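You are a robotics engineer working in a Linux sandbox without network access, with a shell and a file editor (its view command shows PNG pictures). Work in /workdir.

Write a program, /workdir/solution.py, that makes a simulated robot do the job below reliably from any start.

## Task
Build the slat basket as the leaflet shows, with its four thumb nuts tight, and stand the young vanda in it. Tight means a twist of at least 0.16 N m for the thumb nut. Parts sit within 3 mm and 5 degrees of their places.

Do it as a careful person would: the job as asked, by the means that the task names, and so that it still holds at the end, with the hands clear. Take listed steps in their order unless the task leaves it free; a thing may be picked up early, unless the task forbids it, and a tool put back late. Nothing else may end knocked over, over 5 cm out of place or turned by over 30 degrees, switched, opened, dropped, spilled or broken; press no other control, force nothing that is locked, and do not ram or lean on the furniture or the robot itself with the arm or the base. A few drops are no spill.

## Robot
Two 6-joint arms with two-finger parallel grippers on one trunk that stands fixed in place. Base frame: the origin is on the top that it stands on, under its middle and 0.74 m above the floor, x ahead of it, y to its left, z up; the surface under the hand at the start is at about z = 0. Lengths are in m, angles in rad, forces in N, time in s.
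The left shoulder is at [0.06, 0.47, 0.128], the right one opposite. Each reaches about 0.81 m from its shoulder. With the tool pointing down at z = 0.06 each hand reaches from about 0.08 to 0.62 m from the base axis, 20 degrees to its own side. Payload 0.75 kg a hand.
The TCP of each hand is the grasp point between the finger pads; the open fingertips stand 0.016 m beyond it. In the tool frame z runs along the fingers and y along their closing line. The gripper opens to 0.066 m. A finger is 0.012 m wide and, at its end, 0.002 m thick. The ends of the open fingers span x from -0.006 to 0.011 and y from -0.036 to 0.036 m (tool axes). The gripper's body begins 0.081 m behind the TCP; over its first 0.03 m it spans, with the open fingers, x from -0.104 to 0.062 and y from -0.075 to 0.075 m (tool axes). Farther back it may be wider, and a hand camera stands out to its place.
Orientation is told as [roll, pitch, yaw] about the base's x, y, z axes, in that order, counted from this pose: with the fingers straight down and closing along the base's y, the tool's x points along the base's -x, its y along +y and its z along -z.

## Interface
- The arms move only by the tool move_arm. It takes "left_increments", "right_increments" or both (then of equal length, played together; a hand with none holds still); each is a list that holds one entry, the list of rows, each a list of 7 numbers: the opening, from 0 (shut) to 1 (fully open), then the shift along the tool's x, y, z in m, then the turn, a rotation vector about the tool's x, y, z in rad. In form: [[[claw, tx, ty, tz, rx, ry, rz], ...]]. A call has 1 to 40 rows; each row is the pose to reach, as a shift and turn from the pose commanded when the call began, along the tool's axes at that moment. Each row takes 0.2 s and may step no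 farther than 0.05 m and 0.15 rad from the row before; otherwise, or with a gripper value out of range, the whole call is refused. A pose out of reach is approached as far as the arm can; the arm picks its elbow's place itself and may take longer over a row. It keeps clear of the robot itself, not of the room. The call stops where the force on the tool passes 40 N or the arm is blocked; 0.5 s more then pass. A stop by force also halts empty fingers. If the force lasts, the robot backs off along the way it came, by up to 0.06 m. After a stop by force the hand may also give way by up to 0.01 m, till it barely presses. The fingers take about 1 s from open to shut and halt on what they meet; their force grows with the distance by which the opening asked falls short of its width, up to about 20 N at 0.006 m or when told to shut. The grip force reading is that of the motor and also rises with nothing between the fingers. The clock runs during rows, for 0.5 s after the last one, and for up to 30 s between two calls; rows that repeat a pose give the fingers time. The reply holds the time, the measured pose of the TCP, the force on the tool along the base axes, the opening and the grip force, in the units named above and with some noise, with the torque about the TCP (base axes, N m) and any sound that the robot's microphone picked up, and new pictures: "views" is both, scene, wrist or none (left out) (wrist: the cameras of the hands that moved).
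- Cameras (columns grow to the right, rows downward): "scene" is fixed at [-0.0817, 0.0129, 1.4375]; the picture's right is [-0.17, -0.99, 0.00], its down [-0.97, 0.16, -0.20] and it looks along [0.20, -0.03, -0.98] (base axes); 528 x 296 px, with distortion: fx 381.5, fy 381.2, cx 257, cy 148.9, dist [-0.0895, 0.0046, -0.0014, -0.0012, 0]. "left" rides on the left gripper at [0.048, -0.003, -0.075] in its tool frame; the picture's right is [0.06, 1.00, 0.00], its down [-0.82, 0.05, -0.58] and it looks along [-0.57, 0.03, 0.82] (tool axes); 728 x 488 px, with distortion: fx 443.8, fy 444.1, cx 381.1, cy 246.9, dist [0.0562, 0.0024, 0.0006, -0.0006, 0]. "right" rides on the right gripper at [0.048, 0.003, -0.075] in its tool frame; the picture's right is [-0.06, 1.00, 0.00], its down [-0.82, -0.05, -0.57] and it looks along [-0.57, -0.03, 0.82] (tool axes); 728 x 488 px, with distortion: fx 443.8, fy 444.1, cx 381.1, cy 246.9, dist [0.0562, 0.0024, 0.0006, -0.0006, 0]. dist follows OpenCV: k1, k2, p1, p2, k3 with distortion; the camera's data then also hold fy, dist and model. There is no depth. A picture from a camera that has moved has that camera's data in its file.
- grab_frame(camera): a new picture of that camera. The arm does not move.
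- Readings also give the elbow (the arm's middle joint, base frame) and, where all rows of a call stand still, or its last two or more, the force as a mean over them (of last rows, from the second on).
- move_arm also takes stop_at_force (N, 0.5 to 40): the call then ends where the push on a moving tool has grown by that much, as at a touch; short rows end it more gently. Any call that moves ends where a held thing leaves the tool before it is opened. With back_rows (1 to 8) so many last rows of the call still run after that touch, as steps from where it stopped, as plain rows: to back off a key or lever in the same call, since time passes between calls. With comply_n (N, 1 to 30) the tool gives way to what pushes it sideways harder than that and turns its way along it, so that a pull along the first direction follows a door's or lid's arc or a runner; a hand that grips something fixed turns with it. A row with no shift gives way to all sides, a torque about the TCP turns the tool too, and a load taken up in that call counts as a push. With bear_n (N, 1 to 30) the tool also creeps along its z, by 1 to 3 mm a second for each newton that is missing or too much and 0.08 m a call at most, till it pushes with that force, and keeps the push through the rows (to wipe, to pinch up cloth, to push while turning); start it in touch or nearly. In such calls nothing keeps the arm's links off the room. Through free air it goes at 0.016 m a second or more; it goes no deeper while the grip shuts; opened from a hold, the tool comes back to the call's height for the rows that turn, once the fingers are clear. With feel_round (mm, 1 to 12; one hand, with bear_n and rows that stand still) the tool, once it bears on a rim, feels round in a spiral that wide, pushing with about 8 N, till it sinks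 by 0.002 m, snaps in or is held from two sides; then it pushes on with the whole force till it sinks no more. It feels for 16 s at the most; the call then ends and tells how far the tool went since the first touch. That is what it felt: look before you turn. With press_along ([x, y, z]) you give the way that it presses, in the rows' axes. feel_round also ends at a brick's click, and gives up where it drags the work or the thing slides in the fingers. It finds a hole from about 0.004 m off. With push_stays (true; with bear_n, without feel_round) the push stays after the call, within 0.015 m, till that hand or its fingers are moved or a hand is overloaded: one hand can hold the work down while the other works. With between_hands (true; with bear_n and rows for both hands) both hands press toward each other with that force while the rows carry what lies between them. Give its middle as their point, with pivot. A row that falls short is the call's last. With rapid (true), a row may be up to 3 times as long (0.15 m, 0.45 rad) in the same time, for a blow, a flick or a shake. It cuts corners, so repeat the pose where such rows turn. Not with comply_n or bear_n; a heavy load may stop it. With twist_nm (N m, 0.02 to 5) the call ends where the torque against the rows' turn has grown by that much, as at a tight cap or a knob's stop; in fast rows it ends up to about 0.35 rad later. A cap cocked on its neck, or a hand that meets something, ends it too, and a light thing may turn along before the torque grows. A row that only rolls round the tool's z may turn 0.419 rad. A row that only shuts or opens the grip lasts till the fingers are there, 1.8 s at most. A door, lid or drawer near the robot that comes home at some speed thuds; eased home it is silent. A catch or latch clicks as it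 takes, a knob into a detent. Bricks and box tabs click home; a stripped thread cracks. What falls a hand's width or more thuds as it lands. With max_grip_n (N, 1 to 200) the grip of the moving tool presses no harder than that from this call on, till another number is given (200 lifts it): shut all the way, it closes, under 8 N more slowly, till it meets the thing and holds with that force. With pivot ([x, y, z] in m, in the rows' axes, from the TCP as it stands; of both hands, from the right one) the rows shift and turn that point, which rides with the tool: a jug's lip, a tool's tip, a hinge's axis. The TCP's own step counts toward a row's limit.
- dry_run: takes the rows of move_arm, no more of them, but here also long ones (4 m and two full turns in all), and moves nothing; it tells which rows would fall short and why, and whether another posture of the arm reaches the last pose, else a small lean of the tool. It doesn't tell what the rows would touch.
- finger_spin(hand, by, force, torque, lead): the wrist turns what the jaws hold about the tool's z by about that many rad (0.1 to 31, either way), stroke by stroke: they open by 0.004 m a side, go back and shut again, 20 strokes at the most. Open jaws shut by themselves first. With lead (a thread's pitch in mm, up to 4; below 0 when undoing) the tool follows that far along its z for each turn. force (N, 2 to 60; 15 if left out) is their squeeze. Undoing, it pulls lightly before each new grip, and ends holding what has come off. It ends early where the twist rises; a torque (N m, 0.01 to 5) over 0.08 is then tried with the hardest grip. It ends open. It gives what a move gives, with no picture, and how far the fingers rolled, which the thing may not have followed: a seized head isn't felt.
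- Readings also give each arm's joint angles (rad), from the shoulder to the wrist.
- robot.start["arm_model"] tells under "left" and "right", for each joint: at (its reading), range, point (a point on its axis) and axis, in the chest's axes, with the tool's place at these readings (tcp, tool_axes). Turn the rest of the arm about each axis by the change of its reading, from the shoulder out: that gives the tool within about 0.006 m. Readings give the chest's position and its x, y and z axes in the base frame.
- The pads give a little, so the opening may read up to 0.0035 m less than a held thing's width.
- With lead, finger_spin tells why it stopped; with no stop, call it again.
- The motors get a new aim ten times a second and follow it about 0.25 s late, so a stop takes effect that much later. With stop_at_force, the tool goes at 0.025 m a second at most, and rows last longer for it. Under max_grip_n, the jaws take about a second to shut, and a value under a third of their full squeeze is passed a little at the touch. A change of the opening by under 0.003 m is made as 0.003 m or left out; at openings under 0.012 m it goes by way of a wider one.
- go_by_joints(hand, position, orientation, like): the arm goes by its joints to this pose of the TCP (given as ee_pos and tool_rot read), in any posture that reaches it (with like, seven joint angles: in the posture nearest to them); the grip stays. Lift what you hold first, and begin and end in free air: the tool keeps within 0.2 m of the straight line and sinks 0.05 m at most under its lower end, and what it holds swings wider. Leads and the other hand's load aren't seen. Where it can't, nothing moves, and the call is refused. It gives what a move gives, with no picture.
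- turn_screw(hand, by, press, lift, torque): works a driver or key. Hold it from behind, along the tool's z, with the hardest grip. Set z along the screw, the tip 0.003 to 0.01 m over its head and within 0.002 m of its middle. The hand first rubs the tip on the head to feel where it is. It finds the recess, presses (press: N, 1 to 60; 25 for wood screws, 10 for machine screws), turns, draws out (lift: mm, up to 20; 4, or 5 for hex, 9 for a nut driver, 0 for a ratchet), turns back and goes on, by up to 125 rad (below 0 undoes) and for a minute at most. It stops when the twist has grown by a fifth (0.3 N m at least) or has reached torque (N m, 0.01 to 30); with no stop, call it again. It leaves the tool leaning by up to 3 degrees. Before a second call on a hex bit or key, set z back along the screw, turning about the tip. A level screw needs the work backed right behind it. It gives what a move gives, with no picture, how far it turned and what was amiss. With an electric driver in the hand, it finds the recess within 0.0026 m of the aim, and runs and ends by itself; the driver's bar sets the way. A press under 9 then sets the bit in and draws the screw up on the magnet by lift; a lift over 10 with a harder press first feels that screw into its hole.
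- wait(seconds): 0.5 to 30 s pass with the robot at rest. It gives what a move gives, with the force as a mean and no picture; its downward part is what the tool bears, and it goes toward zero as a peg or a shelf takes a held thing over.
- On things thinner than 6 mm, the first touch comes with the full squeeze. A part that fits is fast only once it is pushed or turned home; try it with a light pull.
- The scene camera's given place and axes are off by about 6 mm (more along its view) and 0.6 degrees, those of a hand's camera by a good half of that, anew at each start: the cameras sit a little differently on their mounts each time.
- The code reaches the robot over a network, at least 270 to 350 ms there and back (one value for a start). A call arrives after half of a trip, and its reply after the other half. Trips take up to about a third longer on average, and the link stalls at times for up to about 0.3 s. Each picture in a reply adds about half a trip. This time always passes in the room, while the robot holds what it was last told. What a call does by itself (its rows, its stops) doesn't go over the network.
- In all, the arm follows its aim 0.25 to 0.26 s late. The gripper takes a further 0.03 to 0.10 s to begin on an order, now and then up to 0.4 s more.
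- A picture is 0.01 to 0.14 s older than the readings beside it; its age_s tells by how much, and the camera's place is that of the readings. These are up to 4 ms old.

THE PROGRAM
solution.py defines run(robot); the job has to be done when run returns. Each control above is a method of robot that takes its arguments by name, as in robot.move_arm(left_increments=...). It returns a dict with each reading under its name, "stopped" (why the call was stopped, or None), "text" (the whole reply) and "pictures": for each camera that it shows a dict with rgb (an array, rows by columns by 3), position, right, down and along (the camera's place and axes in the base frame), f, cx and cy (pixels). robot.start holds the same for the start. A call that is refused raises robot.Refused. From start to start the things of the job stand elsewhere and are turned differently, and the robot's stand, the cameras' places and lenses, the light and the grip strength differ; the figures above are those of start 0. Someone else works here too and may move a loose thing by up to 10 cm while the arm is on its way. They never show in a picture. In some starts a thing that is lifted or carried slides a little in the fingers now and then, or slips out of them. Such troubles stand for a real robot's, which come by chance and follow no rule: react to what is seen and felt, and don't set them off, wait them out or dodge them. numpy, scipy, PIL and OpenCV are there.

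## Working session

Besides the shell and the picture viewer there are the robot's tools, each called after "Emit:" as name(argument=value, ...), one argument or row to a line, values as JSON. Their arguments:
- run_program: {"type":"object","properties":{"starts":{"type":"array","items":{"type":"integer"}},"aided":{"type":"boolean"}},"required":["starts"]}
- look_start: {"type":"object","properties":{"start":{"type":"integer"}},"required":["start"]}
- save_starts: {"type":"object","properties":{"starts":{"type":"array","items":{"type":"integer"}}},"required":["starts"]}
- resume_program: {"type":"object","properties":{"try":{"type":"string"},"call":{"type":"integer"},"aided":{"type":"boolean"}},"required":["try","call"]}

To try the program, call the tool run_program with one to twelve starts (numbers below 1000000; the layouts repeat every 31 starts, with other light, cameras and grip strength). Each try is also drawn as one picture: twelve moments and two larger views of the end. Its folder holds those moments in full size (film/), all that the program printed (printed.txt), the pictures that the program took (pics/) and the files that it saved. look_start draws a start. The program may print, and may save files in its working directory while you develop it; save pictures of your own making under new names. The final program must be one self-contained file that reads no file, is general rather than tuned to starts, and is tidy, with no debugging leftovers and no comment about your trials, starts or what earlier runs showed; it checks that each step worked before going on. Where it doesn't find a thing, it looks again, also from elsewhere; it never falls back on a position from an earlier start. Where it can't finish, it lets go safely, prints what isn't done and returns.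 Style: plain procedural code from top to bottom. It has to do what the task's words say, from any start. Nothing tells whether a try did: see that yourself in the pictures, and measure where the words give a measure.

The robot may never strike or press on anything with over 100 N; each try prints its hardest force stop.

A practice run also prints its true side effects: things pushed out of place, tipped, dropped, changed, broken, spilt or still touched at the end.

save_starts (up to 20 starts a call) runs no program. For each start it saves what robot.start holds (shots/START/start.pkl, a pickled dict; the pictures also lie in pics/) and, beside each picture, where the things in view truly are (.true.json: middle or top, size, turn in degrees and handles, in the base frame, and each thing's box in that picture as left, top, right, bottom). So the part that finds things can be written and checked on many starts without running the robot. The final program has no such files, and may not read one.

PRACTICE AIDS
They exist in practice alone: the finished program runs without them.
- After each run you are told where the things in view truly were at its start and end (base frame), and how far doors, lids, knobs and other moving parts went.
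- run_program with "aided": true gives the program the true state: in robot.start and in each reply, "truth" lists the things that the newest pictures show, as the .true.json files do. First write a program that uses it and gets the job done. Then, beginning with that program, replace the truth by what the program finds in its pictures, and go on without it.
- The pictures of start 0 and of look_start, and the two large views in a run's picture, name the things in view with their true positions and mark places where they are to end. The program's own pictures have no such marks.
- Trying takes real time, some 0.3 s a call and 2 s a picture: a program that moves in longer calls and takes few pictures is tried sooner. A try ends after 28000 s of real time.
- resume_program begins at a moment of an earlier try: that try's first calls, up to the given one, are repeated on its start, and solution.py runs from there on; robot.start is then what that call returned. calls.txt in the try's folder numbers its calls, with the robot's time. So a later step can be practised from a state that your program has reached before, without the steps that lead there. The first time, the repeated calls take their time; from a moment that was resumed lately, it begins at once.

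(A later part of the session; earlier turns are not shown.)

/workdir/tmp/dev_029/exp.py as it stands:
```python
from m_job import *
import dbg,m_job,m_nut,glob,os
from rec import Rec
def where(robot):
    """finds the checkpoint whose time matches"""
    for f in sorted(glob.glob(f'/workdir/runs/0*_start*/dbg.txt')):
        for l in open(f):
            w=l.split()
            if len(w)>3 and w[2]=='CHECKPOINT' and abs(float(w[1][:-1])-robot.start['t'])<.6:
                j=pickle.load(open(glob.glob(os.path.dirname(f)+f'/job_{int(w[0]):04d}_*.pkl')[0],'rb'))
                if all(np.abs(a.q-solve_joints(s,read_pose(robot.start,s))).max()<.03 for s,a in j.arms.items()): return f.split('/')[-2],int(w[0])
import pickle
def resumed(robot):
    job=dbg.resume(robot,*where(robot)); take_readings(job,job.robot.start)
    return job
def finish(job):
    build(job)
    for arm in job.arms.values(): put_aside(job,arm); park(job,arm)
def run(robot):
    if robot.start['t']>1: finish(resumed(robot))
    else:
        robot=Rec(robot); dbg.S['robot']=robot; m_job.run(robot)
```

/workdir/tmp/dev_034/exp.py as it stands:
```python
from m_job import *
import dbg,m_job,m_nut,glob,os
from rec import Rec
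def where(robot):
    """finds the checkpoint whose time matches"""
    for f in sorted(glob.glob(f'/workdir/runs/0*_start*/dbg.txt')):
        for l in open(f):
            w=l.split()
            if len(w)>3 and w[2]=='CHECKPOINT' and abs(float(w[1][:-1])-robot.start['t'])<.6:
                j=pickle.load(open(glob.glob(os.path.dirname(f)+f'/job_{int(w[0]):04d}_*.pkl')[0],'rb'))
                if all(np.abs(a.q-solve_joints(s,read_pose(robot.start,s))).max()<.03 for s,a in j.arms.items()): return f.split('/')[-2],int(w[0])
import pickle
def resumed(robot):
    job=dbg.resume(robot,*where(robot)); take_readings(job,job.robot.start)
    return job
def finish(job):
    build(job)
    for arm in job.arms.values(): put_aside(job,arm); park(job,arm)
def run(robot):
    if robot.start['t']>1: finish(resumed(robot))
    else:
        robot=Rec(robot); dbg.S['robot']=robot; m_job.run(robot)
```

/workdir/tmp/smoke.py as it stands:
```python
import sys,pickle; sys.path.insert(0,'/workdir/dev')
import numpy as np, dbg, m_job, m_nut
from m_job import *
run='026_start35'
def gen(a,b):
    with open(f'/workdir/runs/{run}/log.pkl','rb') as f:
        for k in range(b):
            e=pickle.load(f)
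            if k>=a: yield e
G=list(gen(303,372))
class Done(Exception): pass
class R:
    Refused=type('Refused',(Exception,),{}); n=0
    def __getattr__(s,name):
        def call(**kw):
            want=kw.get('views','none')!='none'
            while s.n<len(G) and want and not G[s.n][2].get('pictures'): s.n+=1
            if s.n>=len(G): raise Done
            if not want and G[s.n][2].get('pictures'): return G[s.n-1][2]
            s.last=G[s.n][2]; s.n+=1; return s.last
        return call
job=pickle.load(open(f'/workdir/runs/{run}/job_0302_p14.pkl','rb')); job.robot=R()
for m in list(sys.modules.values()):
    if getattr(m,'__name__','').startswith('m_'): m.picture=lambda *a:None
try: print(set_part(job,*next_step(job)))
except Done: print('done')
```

```bash
cd /workdir && cat dev/m_job.py dev/m_part.py
```

```text
from m_nut import *

# ---------------------------------------------------------------- the job

LAYERS = ('dark', 'pale', 'pale', 'dark', 'pale', 'pale', 'strap')


def layer_seats(layer):
    """The two seats of a layer in the base's frame; the layers cross each other."""
    return [turn(2, np.pi / 2 * (layer % 2 == 0 and LAYERS[layer] != 'strap')) @ shift(0, y, min(SLAT_TALL * (layer + 1), STACK_TOP)) for y in (-PITCH, PITCH)]


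STEPS = ([(kind, seat) for layer, kind in enumerate(LAYERS) for seat in layer_seats(layer)] + [('nut', seat) for seat in NUT_SEATS]
         + [('vanda', shift(z=FLOOR_TOP))])
SETTERS = {'pale': set_bar, 'dark': set_bar, 'strap': set_bar, 'nut': set_nut, 'vanda': set_vanda}


def begin(robot):
    job = Record(robot=robot, arms={side: new_arm(side) for side in SIDES}, things=[], placed=[], grey={}, last_place={},
                 base=None, room=shift(x=.15), leaflet_balls=np.zeros((0, 4)),
                 surveyed=False, base_known=True, stuck=False, vanda_tries=0, dice=np.random.default_rng(1))
    job.names = 0  #D
    job.mean, job.cover = new_belief()
    take_readings(job, robot.start)
    for arm in job.arms.values():
        arm.command = arm.q + arm.sag
        follow(job, arm, [arm.q + [0, -.17, 0, 0, .17, 0], park_joints(arm.side) + [0, -.03, 0, 0, .03, 0]], free=False, look=True)
        fix_command(job, arm, park_joints(arm.side))
        arm.parked = True
    job.open_view = {side: arm.view for side, arm in job.arms.items()}
    return job


def last_seat(thing):
    return [seat for kind, seat in STEPS if kind == thing.kind][-1]


def within_reach(job, thing, skip, gap):
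    return any(np.isfinite(taking_costs(job, arm, pose_of(job, thing), thing.kind, moving_grips(job, thing)[0], skip, gap)).any() for arm in job.arms.values())


def make_way(job, things):
    """Moves off a part that keeps the hands from one of the things; false if there is none."""
    for thing in things:
        for other in sorted(job.things, key=lambda other: other.kind != 'vanda'):
            if not among(other, [thing, job.base]) and not within_reach(job, thing, [thing], .002) and within_reach(job, thing, [thing, other], .002):
                if move_part(job, [other], last_seat(other), job, [thing, job.base]):
                    return True
    return False


def fetch(job, kind, seat):
    """Gets a part of this kind into a hand that can bring it to its seat; gives the plan for that."""
    dead_ends = 0
    for _ in range(12):
        if not all([put_aside(job, arm) for arm in job.arms.values()]):
            return None
        if kind in missing(job):
            search(job, kind)
        plan, things = plan_part(job, kind, seat), [thing for thing in job.things if thing.kind == kind]
        if plan:
            log('PLAN', kind, len(job.placed), plan.arm.side, plan.thing.name, plan.cost, 'grip', plan.grip[:3, 3] * 1000, 'axis', plan.grip[:3, 2] * 100, 'drop', plan.drop * 1000)  #D
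            if take(job, plan):
                return plan
        elif not move_part(job, things, seat, job) and not make_way(job, things):
            dead_ends += 1
            if dead_ends > 2:
                break
            for thing in things:
                drop_thing(job, thing)
    return None


def clear_corners(job):
    """Moves the parts that the growing basket would shut in to free places."""
    later = Record(**{**vars(job), 'placed': STEPS[:12]})
    for thing in loose_parts(job):
        grips, extra = grips_for(thing.kind, False)
        costs = [taking_costs(later, arm, pose_of(job, thing), thing.kind, grips, loose_parts(job), .006) + extra for arm in job.arms.values()]
        if among(thing, job.things) and not thing.tries and np.min(costs) > 7 and all([put_aside(job, arm) for arm in job.arms.values()]):
            log('cornered', thing.kind, thing.name, pose_of(job, thing)[:2, 3] * 1000)  #D
            move_part(job, [thing], last_seat(thing), later)
            later.things = job.things


def next_step(job):
    """Of the lowest open seats, one that a part can be brought to directly."""
    steps = [(kind, seat) for kind, seat in STEPS if not any(np.allclose(seat, done) for _, done in job.placed)]
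    level = [step for step in steps if step[1][2, 3] == steps[0][1][2, 3]]
    return next((step for step in level if len(level) > 1 and plan_part(job, *step)), level[0])


def set_part(job, kind, seat):
    if kind == 'vanda':
        for thing in [thing for thing in job.things if thing.kind == kind]:
            T = gauge_vanda(job, pose_of(job, thing))
            drop_thing(job, thing) if T is None else put_thing(job, thing, T)
    for _ in range(7):
        if not all([put_aside(job, arm) for arm in job.arms.values()]):
            break
        if not job.base_known and not any(check_basket(job, arm) for arm in sorted(job.arms.values(), key=lambda arm: arm.parked)):
            break
        plan = fetch(job, kind, seat)
        if plan and SETTERS[kind](job, plan):
            job.placed.append((kind, seat))
            return True
        if plan is None or job.stuck:
            break
    return False


def build(job):
    while len(job.placed) < len(STEPS):
        checkpoint(job, f'p{len(job.placed)}')  #D
        if len(job.placed) >= STOP[0]:  #D
            return  #D
        if len(job.placed) in (0, 2, 4, 6):
            clear_corners(job)
        if len(job.placed) == 12:
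            slide_basket(job)
        if not set_part(job, *next_step(job)):
            print('Not done: part', len(job.placed) + 1)
            return
    checkpoint(job, f'p{len(job.placed)}')  #D


STOP = [99]  #D


def run(robot):
    job = begin(robot)
    if meet_base(job):
        survey(job)
        build(job)
    for arm in job.arms.values():
        put_aside(job, arm)
        park(job, arm)
from m_look import *

# ---------------------------------------------------------------- grips and what they cost

GRIP_WIDTH = {'pale': .016, 'dark': .016, 'strap': .016, 'nut': .0225, 'vanda': .013}
OPENING = {'pale': .029, 'dark': .029, 'strap': .029, 'nut': .0355, 'vanda': .04}
HOLES = np.array([[-PITCH, 0, 0], [PITCH, 0, 0]])
HOVER = .045
NUT_IN_HAND = np.array([.0015, 0, .019])
STROKE = .83           # how far the hand can roll to either side of a strap without meeting the hoop


def tip_height(lean):
    """The height of the TCP at which the leaning fingers just reach the table."""
    return FINGERTIP * np.cos(lean) + np.maximum(.0085 * np.sin(lean), -.002 * np.sin(lean))


def grips_for(kind, seating=True):
    """TCP poses in the part's frame, the camera looking along it, and what each costs; not all of them will do for seating it."""
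    leans = np.array([0, -.1, .1, -.2, .2, -.3, .3, -.42, .45, -.55, .6])
    if kind == 'vanda':
        lean = np.arange(-.75, .91, .15)
        return hand_pose(0., 0., .138, 0., lean) @ shift(x=-.002), 2 * np.abs(lean)
    if kind == 'nut':
        lean = leans[:1 if seating else None]
        return hand_pose(NUT_IN_HAND[0], 0., .0025 + tip_height(lean), 0., lean), 3 * np.abs(lean)
    offset, lean = (a.ravel() for a in np.meshgrid([.024, .034, .01, -.01, -.03, .046, -.048, .064, -.068], leans - .05))
    grips = hand_pose(-offset, 0., .003 * (kind != 'strap') + tip_height(lean), 0., lean)
    cost = 3 * np.abs(lean + .05) + np.tile([0, .6, 1, 1.2, 2, 2, 3, 7, 7], len(leans))
    if not seating:
        swayed = [shift(z=.002) @ grips[::2] @ shift(z=FINGERTIP) @ turn(0, sway) @ shift(z=-FINGERTIP) for sway in (-.16, .16) if kind != 'strap']
        return np.vstack([grips, *swayed]), np.concatenate([cost] + [cost[::2] + 2] * len(swayed))
    holes = carry(inverse(grips @ MOUNT['left']), HOLES + [0, 0, FACES[kind][1]])
    shown = (np.abs(holes[..., 1]) < .5 * holes[..., 2]) & [True, kind != 'strap']
    keep = shown.any(1) & (np.abs(offset) < .04)
    return grips[keep], (cost + ~shown @ [.8, .4])[keep]


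def on_side(job, thing):
    return abs(pose_of(job, thing)[2, 2]) < .6


def moving_grips(job, thing):
    """Grips for moving a part on the table, their costs, and the pose over its new place in which it is let go.
    One that lies on its side is set down on an edge, tipped so far that it falls the rest of the way onto its foot."""
    if not on_side(job, thing):
        return *grips_for(thing.kind, False), np.eye(4)
    if thing.kind == 'vanda':
        yaw, lean = (a.ravel() for a in np.meshgrid(np.arange(16) * np.pi / 16, [-1.2, -1.05, -.9, .9, 1.05, 1.2]))
        return hand_pose(0., 0., .075, yaw, lean) @ shift(x=-.002), np.abs(lean), np.eye(4)
    wide, tall = HALF_SECTION[thing.kind]
    offsets = {'nut': [.0015], 'strap': [-.046, .046]}.get(thing.kind, [-.02, .02, -.046, .046])
    offset, yaw, lean = (a.ravel() for a in np.meshgrid(offsets, [0, np.pi], [0, -.15, .15, -.3, .3]))
    grips = shift(z=tall) @ turn(0, np.pi / 2) @ turn(2, yaw) @ hand_pose(offset, 0., .008 - wide + tip_height(lean), 0., lean)
    return grips, 4 * np.abs(lean) + 15 * np.abs(offset + .02), shift(y=wide) @ turn(0, -.75) @ shift(y=-wide)


def turns_of(kind):
    """The turns about the vertical that leave the part looking the same."""
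    return turn(2, np.linspace(0, 2 * np.pi, 16 if kind == 'nut' else 2, endpoint=False))


def backed_off(kind, T):
    """Where the tool waits before it takes a part with the pose T, and after it has let go there."""
    return T @ shift(z=-.09) if kind == 'vanda' else shift(z=HOVER) @ T


def drawn_back(rest):
    """Where the opened fingers go from a part set down tipped, so as to help it over."""
    return shift(0, *np.array([-.022, .004]) * rest[1, 2]) @ rest


def strain(job, arm, poses, lifts, opening, skip=(), gap=.002, more_balls=np.zeros((0, 4))):
    """What it costs to have the tool at each pose and at these heights over it; inf where it can't."""
    q = joints_for(job, arm.side, shift(z=np.array(lifts))[:, None] @ poses)
    room = joint_room(q).min(0)
    cost, able = np.full(len(poses), np.inf), room > .06
    if able.any():
        balls = np.vstack([room_balls(job, skip), more_balls])
        gaps = clearance(job, arm.side, q[:, able].reshape(-1, 6), hand_solids(opening), balls, -.01).reshape(len(lifts), -1).min(0)
        cost[able] = np.where(gaps > gap, 4 * np.maximum(.35 - room[able], 0) + 150 * np.maximum(.025 - own_room(q[:, able]).min(0), 0) + 100 * np.maximum(.008 - gaps, 0), np.inf)
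    return cost + sum(3 * (np.abs(q - barred).max(-1).min(0) < .25) for barred in arm.barred)


def taking_costs(job, arm, T, kind, grips, skip=(), gap=.002):
    """Costs of the grips on a part at T, for each of its turns."""
    poses = ((T @ turns_of(kind))[:, None] @ grips).reshape(-1, 4, 4)
    cost = strain(job, arm, poses, (0, HOVER / 2, HOVER), OPENING[kind], skip, gap)
    if kind == 'vanda':
        cost += strain(job, arm, backed_off(kind, poses), (0,), FULL_OPEN, skip)
    return cost.reshape(-1, len(grips))


def seating_costs(job, arm, seat, kind, grips):
    """Costs of the grips for bringing a part to its seat, for either way round, and how far short of the seat it is let go."""
    ways, opening = pose_of(job, job.base) @ both_ways(seat), GRIP_WIDTH[kind] + .008
    if kind == 'nut':
        costs = [strain(job, arm, way @ turn(2, np.linspace(-STROKE, STROKE, 7)) @ grips, (0, .026), opening, [job.base]).max() for way in ways]
        return (costs + (np.sign(seat[0, 3]) == [1, -1]))[:, None], np.zeros((2, 1))
    top = ROD_TOP + .02 - seat[2, 3]
    if kind == 'vanda':
        costs = taking_costs(job, arm, ways[0], kind, grips) + [strain(job, arm, way @ grips, (top,), opening) for way in ways]
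        return costs, np.zeros(costs.shape)
    drops = np.array([0, .004, .008, .012] if seat[2, 3] < .05 else [0])
    costs = np.array([[strain(job, arm, way @ grips, np.linspace(drop, top, 5), opening, gap=.003 * (kind != 'strap')) + 100 * drop for way in ways] for drop in drops])
    return costs.min(0), drops[costs.argmin(0)]


def doubt_of(thing):
    return 2 * thing.tries + 1.5 * (thing.seen < 2)


def plan_part(job, kind, seat):
    """The cheapest way to bring a part of this kind to its seat with one arm."""
    grips, extra = grips_for(kind)
    plans = []
    for arm in job.arms.values():
        seating, drops = seating_costs(job, arm, seat, kind, grips)
        nearer = norm(SHOULDER[arm.side] - job.room[:3, 3]) < norm(SHOULDER[other_arm(job, arm).side] - job.room[:3, 3])
        for thing in [thing for thing in job.things if thing.kind == kind and thing.tries < 3 and not on_side(job, thing) and np.isfinite(seating).any()]:
            cost = taking_costs(job, arm, pose_of(job, thing), kind, grips, [thing])[:, None] + seating + extra
            end, way, k = np.unravel_index(np.argmin(cost), cost.shape)
            handy = norm(SHOULDER[other_arm(job, arm).side] - pose_of(job, thing)[:3, 3]) < .56
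            plans.append(Record(cost=cost[end, way, k] + .5 * nearer + .5 * handy + doubt_of(thing), arm=arm, thing=thing, end=turns_of(kind)[end],
                                grip=grips[k], rest=np.eye(4), seat=both_ways(seat)[way], drop=drops[way, k]))
    return min([plan for plan in plans if np.isfinite(plan.cost)], key=lambda plan: plan.cost, default=None)


def plan_move(job, things, seat, later, shun=()):
    """One of the things, an arm that can take it and a free place for it, from where an arm can later bring it to the seat."""
    kind, takings, plans = things[0].kind, [], []
    (grips, extra), turns = grips_for(kind), turns_of(kind)
    seatings = [(arm, seating_costs(later, arm, seat, kind, grips)[0].min(0) + extra) for arm in job.arms.values()]
    for thing in things:
        loose, more, rest = moving_grips(job, thing)
        takings += [(taking_costs(job, arm, pose_of(job, thing), kind, loose, [thing]) + more + doubt_of(thing), arm, thing, loose, rest) for arm in job.arms.values()]
    takings = sorted([taking for taking in takings if np.isfinite(taking[0]).any()], key=lambda taking: taking[0].min())[:3]
    for spot in np.vstack([free_spots(job, kind, near, shun) for near in (None, pose_of(job, takings[0][2])[:2, 3])][::-1 if shun else 1]) if takings else []:
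        onward = min([(taking_costs(later, arm, spot, kind, grips) + cost).min() for arm, cost in seatings if np.isfinite(cost).any()], default=np.inf)
        for cost, arm, thing, loose, rest in takings if np.isfinite(onward) else []:
            cost = cost[:, None] + np.max([taking_costs(job, arm, spot, kind, T @ loose) for T in [rest] + [drawn_back(rest)] * bool(rest[1, 2])], 0) + onward
            end, way, k = np.unravel_index(np.argmin(cost), cost.shape)
            if np.isfinite(cost.min()):
                plans.append(Record(cost=cost.min(), arm=arm, thing=thing, end=turns[end], grip=loose[k], rest=rest, spot=spot @ turns[way]))
        if len(plans) > 12:
            break
    return min(plans, key=lambda plan: plan.cost, default=None)


def free_spots(job, kind, near=None, shun=()):
    """Free places on the table, the roomiest first: near a given place, or else where both arms reach, and away from the things to shun."""
    x, y, yaw = (a.ravel() for a in np.mgrid[-.18:.19:.02, -.18:.19:.02, 0:np.pi:np.pi / (1 if kind == 'nut' else 8)])
    middle = np.array([.24, 0]) if near is None else near
    poses, balls = flat_pose(x + middle[0], y + middle[1], yaw), room_balls(job)
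    balls = balls[(balls[:, 2] < .03) & (norm(balls[:, :2] - middle) < .4)]
    ends = carry(poses, HOLES * (.01 if kind == 'nut' else 1.15))
    gap = gap_to_segment(ends[:, 0], ends[:, 1], balls) - (.03 if kind == 'vanda' else .01)
    flat = norm(ends[:, :, None, :2] - table_cells(job)[:, :2]).min(2).max(1) < .03
    reach = np.array([norm(poses[:, :2, 3] - at[:2]) for at in SHOULDER.values()])
    score = np.minimum(gap, .03) - .3 * np.maximum((reach.max(0) if near is None else reach.min(0)) - .52, 0) - .05 * np.hypot(x, y) * (near is not None)
    score -= sum(np.maximum(.24 - norm((poses - pose_of(job, thing))[:, :2, 3]), 0) for thing in shun) + np.maximum(.25 - reach.min(0), 0)
    order = np.argsort(job.dice.uniform(0, .004, len(x)) - score)
    return poses[order[((gap > .012) & flat & (poses[:, 0, 3] > .06))[order]][:80]]


# ---------------------------------------------------------------- taking a part and putting it down

def sighted(job, view, thing):
    """Whether the picture shows the thing where it was; its place is brought up to date."""
    if thing.kind == 'vanda':
        green = green_votes(job, [view], carry(pose_of(job, thing), VANDA))
        log('vanda check', [(part.sum(), np.count_nonzero(part)) for part in np.split(green, [len(STEM)])])  #D
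        picture('vandacheck', spots_on(view, carry(inverse(camera_of(job, view)) @ pose_of(job, thing), VANDA)))  #D
        return green[:len(STEM) if on_side(job, thing) else None].sum() > 0
    if not thing.stray:
        return among(thing, note_things(job, view))
    starts = pose_of(job, thing) @ shift(z=NUT_TALL / 2) @ turn(1, [0, np.pi] if thing.kind == 'nut' else [0]) @ shift(z=-NUT_TALL / 2)
    fit = fit_stray(job, view, thing.kind, starts, body_spread(.003, .003, .003, .04, .03, .03), 14)
    if fit:
        picture('stray', overlay(view, fit))  #D
        put_thing(job, thing, grounded(job, view, fit, thing.kind))
    return bool(fit)


def take(job, plan):
    """Grips the part and lifts it; the plan's end turns the part's frame to the one that its grip is given in."""
    arm, thing, kind = plan.arm, plan.thing, plan.thing.kind
    free_hand(job, arm)
    thing.tries += 1
    was = pose_of(job, thing)  #D
    hover = joints_for(job, arm.side, backed_off(kind, pose_of(job, thing) @ plan.end @ plan.grip))
    if not travel(job, arm, hover, True, opening=FULL_OPEN):
        set_opening(job, arm, OPENING[kind])
        if not travel(job, arm, hover, True):
            return False
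    found = sighted(job, arm.view, thing)
    log('take', arm.side, kind, thing.name, found, pose_twist(inverse(was) @ pose_of(job, thing))[[0, 1, 5]] * 1000)  #D
    if not found:
        drop_thing(job, thing)
        return False
    T, arm.opening = pose_of(job, thing) @ plan.end @ plan.grip, OPENING[kind]
    flat_strap = kind == 'strap' and not thing.stray
    if not np.isfinite(strain(job, arm, T[None], (0, HOVER / 2), arm.opening, [thing], 0.)[0]) or not lower_to(job, arm, shift(z=-.001 * flat_strap) @ T):
        straight(job, arm, backed_off(kind, T))
        return False
    if flat_strap:
        relax(job, arm)
    set_opening(job, arm, 0.)
    width = 2 * HALF_SECTION[kind][1] if kind != 'vanda' and on_side(job, thing) else GRIP_WIDTH[kind]
    arm.load = Record(kind=kind, pose=inverse(tool_pose(job, arm)) @ pose_of(job, thing) @ plan.end, width=width, rest=plan.rest)
    arm.load.pose[1, 3] = inverse(plan.grip)[1, 3]
    log('gripped', arm.width * 1000)  #D
    drop_thing(job, thing)
    if abs(arm.width + .001 - width) > .003:
        let_go(job, arm)
        return False
    straight(job, arm, shift(z=HOVER) @ tool_pose(job, arm), look=True)
    return check_load(job, arm)


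def lower_to(job, arm, T):
    """Comes down to T in three goes, so that the last starts close above it."""
    for lift in (.022, .008, 0):
        if not straight(job, arm, shift(z=lift) @ T, .012 if lift > .01 else .005, free=lift > 0, **{'stop_at_force': 22.} if arm.load and not lift else {}):
            return False
    log('lowered', (tool_pose(job, arm) - T)[:3, 3] * 1000)  #D
    return True


def let_go(job, arm, lift=0.):
    kind = arm.load.kind
    job.last_place[kind] = tool_pose(job, arm)[:2, 3]
    set_opening(job, arm, OPENING[kind] if kind == 'vanda' else min(arm.width + .01, FULL_OPEN))
    arm.load = None
    straight(job, arm, shift(z=lift) @ tool_pose(job, arm) if lift else backed_off(kind, tool_pose(job, arm)), .02)


def still_held(job, arm):
    if arm.load and arm.width < arm.load.width - .0045:
        log('LOST', arm.load.kind, arm.width * 1000, tool_pose(job, arm)[:3, 3] * 1000)  #D
        job.last_place[arm.load.kind], arm.load = tool_pose(job, arm)[:2, 3], None
    return bool(arm.load)


def check_load(job, arm):
    """Measures how the held part sits in the fingers, from the hand's latest picture; it may have pivoted between them."""
    if not still_held(job, arm) or arm.load.kind == 'vanda' or arm.load.rest[1, 2]:
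        return bool(arm.load)
    mount, load, fits = camera_mount(arm.side, job.mean[ARM_SLOT[arm.side]]), arm.load, []
    spread = body_spread(.002, .001, .002, .004, .004, .004) if load.kind == 'nut' else body_spread(.003, .001, .002, .02, .04, .015)
    for pivot in (0,) if load.kind == 'nut' else (0, .12, -.12, .25, -.25, .4, -.4, .55, -.55, .7, -.7):
        start = shift(.003, 0, .011) @ turn(1, pivot) @ shift(-.003, 0, -.011) @ load.pose
        fits += filter(None, [search_fit(arm.view, SHAPES[load.kind], inverse(mount) @ start, spread, 6 if pivot else 14, .86)])
        if fits and fits[-1].support > .8:
            break
    fit = max(fits, key=lambda fit: fit.support + .03 * (fit is fits[0]), default=None)
    log('held', *(fit and (fit.count, fit.support, pose_twist(inverse(load.pose) @ mount @ fit.T) * 1000, len(fits)) or ()))  #D
    fit and picture('held', overlay(arm.view, fit))  #D
    if not fit or fit.support < .62:
        return False
    load.pose = mount @ fit.T
    return True


def put_down(job, arm, spot):
    if not travel(job, arm, joints_for(job, arm.side, shift(z=.04) @ spot @ arm.load.rest @ inverse(arm.load.pose)), True):
        return False
    kind, known = arm.load.kind, check_load(job, arm)
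    if not arm.load:
        return False
    lower_to(job, arm, spot @ arm.load.rest @ inverse(arm.load.pose))
    if arm.load.rest[1, 2]:
        set_opening(job, arm, arm.width + .007)
        straight(job, arm, spot @ drawn_back(arm.load.rest) @ inverse(arm.load.pose), .005, free=False)
    let_go(job, arm)
    spot = gauge_vanda(job, spot) if kind == 'vanda' else spot
    if known and spot is not None:
        add_thing(job, kind, spot, stray=kind == 'vanda').seen = 2
    return True


def put_aside(job, arm):
    """Lays what the hand still holds on a free place nearby."""
    for _ in range(3):
        if still_held(job, arm):
            spots = free_spots(job, arm.load.kind, tool_pose(job, arm)[:2, 3])
            spots = (spots[:, None] @ turns_of(arm.load.kind)).reshape(-1, 4, 4)
            cost = strain(job, arm, spots @ arm.load.rest @ inverse(arm.load.pose), (.003, HOVER), OPENING[arm.load.kind]) + np.linspace(0, 2, len(spots))
            log('put aside', cost.min(), spots[np.argmin(cost), :2, 3] * 1000)  #D
            if np.isfinite(cost.min()):
                put_down(job, arm, spots[np.argmin(cost)])
    return not arm.load


def search(job, kind):
    """Looks for a missing part round its last place, and all over the table once no other of its kind is left."""
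    views = look_round(job, job.last_place[kind]) if kind in job.last_place else []
    if kind == 'vanda':
        meet_vanda(job, views)
    elif kind in missing(job) and views:
        meet_stray(job, views, kind)
    if not any(thing.kind == kind for thing in job.things):
        survey(job)


def move_part(job, things, seat, later, shun=()):
    """Lays one of the things where it is better to take; false if there is no way to."""
    plan = plan_move(job, things, seat, later, shun) if things else None
    log('move', plan and (plan.arm.side, plan.thing.kind, plan.thing.name, plan.cost, plan.spot[:2, 3] * 1000, plan.grip[:3, 3] * 1000, plan.grip[:3, 2]))  #D
    if plan and take(job, plan):
        put_down(job, plan.arm, plan.spot)
    return bool(plan)
```

```bash
cd /workdir && timeout 200 python3 tmp/smoke.py 2>&1 | tail -5; grep -n "STOP" dev/lab.py dev/exp.py | head; cp tmp/expsol.py solution.py; df -h /workdir | tail -1
```

```text
SHORT [  0.8  20.3  70.7  -1.5 -89.7   0.2] [-0.8  0.3  1.4 -0.1  1.4 -0.8] [-4.1  3.6 -1.1]
SHORT [  872.9   732.4  -374.6  -142.3  -690.7 -2276. ] [ 0.4 -0.1  1.4  0.1  2.1  0.4] [ 1.4  3.3 -3.3]
SHORT [-188.8  119.  -214.7   53.4  127.3 -403.5] [-0.8  0.1  1.5 -0.4  1.6 -0.6] [ 1.3 -1.3  3.8]
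SHORT [-364.6  388.1 -153.   312.  -355.9 -313.4] [-1.   0.2  1.3 -0.4  1.7 -1. ] [-3.1 12.2  0.5]
done
/dev/vda        252G   28G   54G  35% /
```

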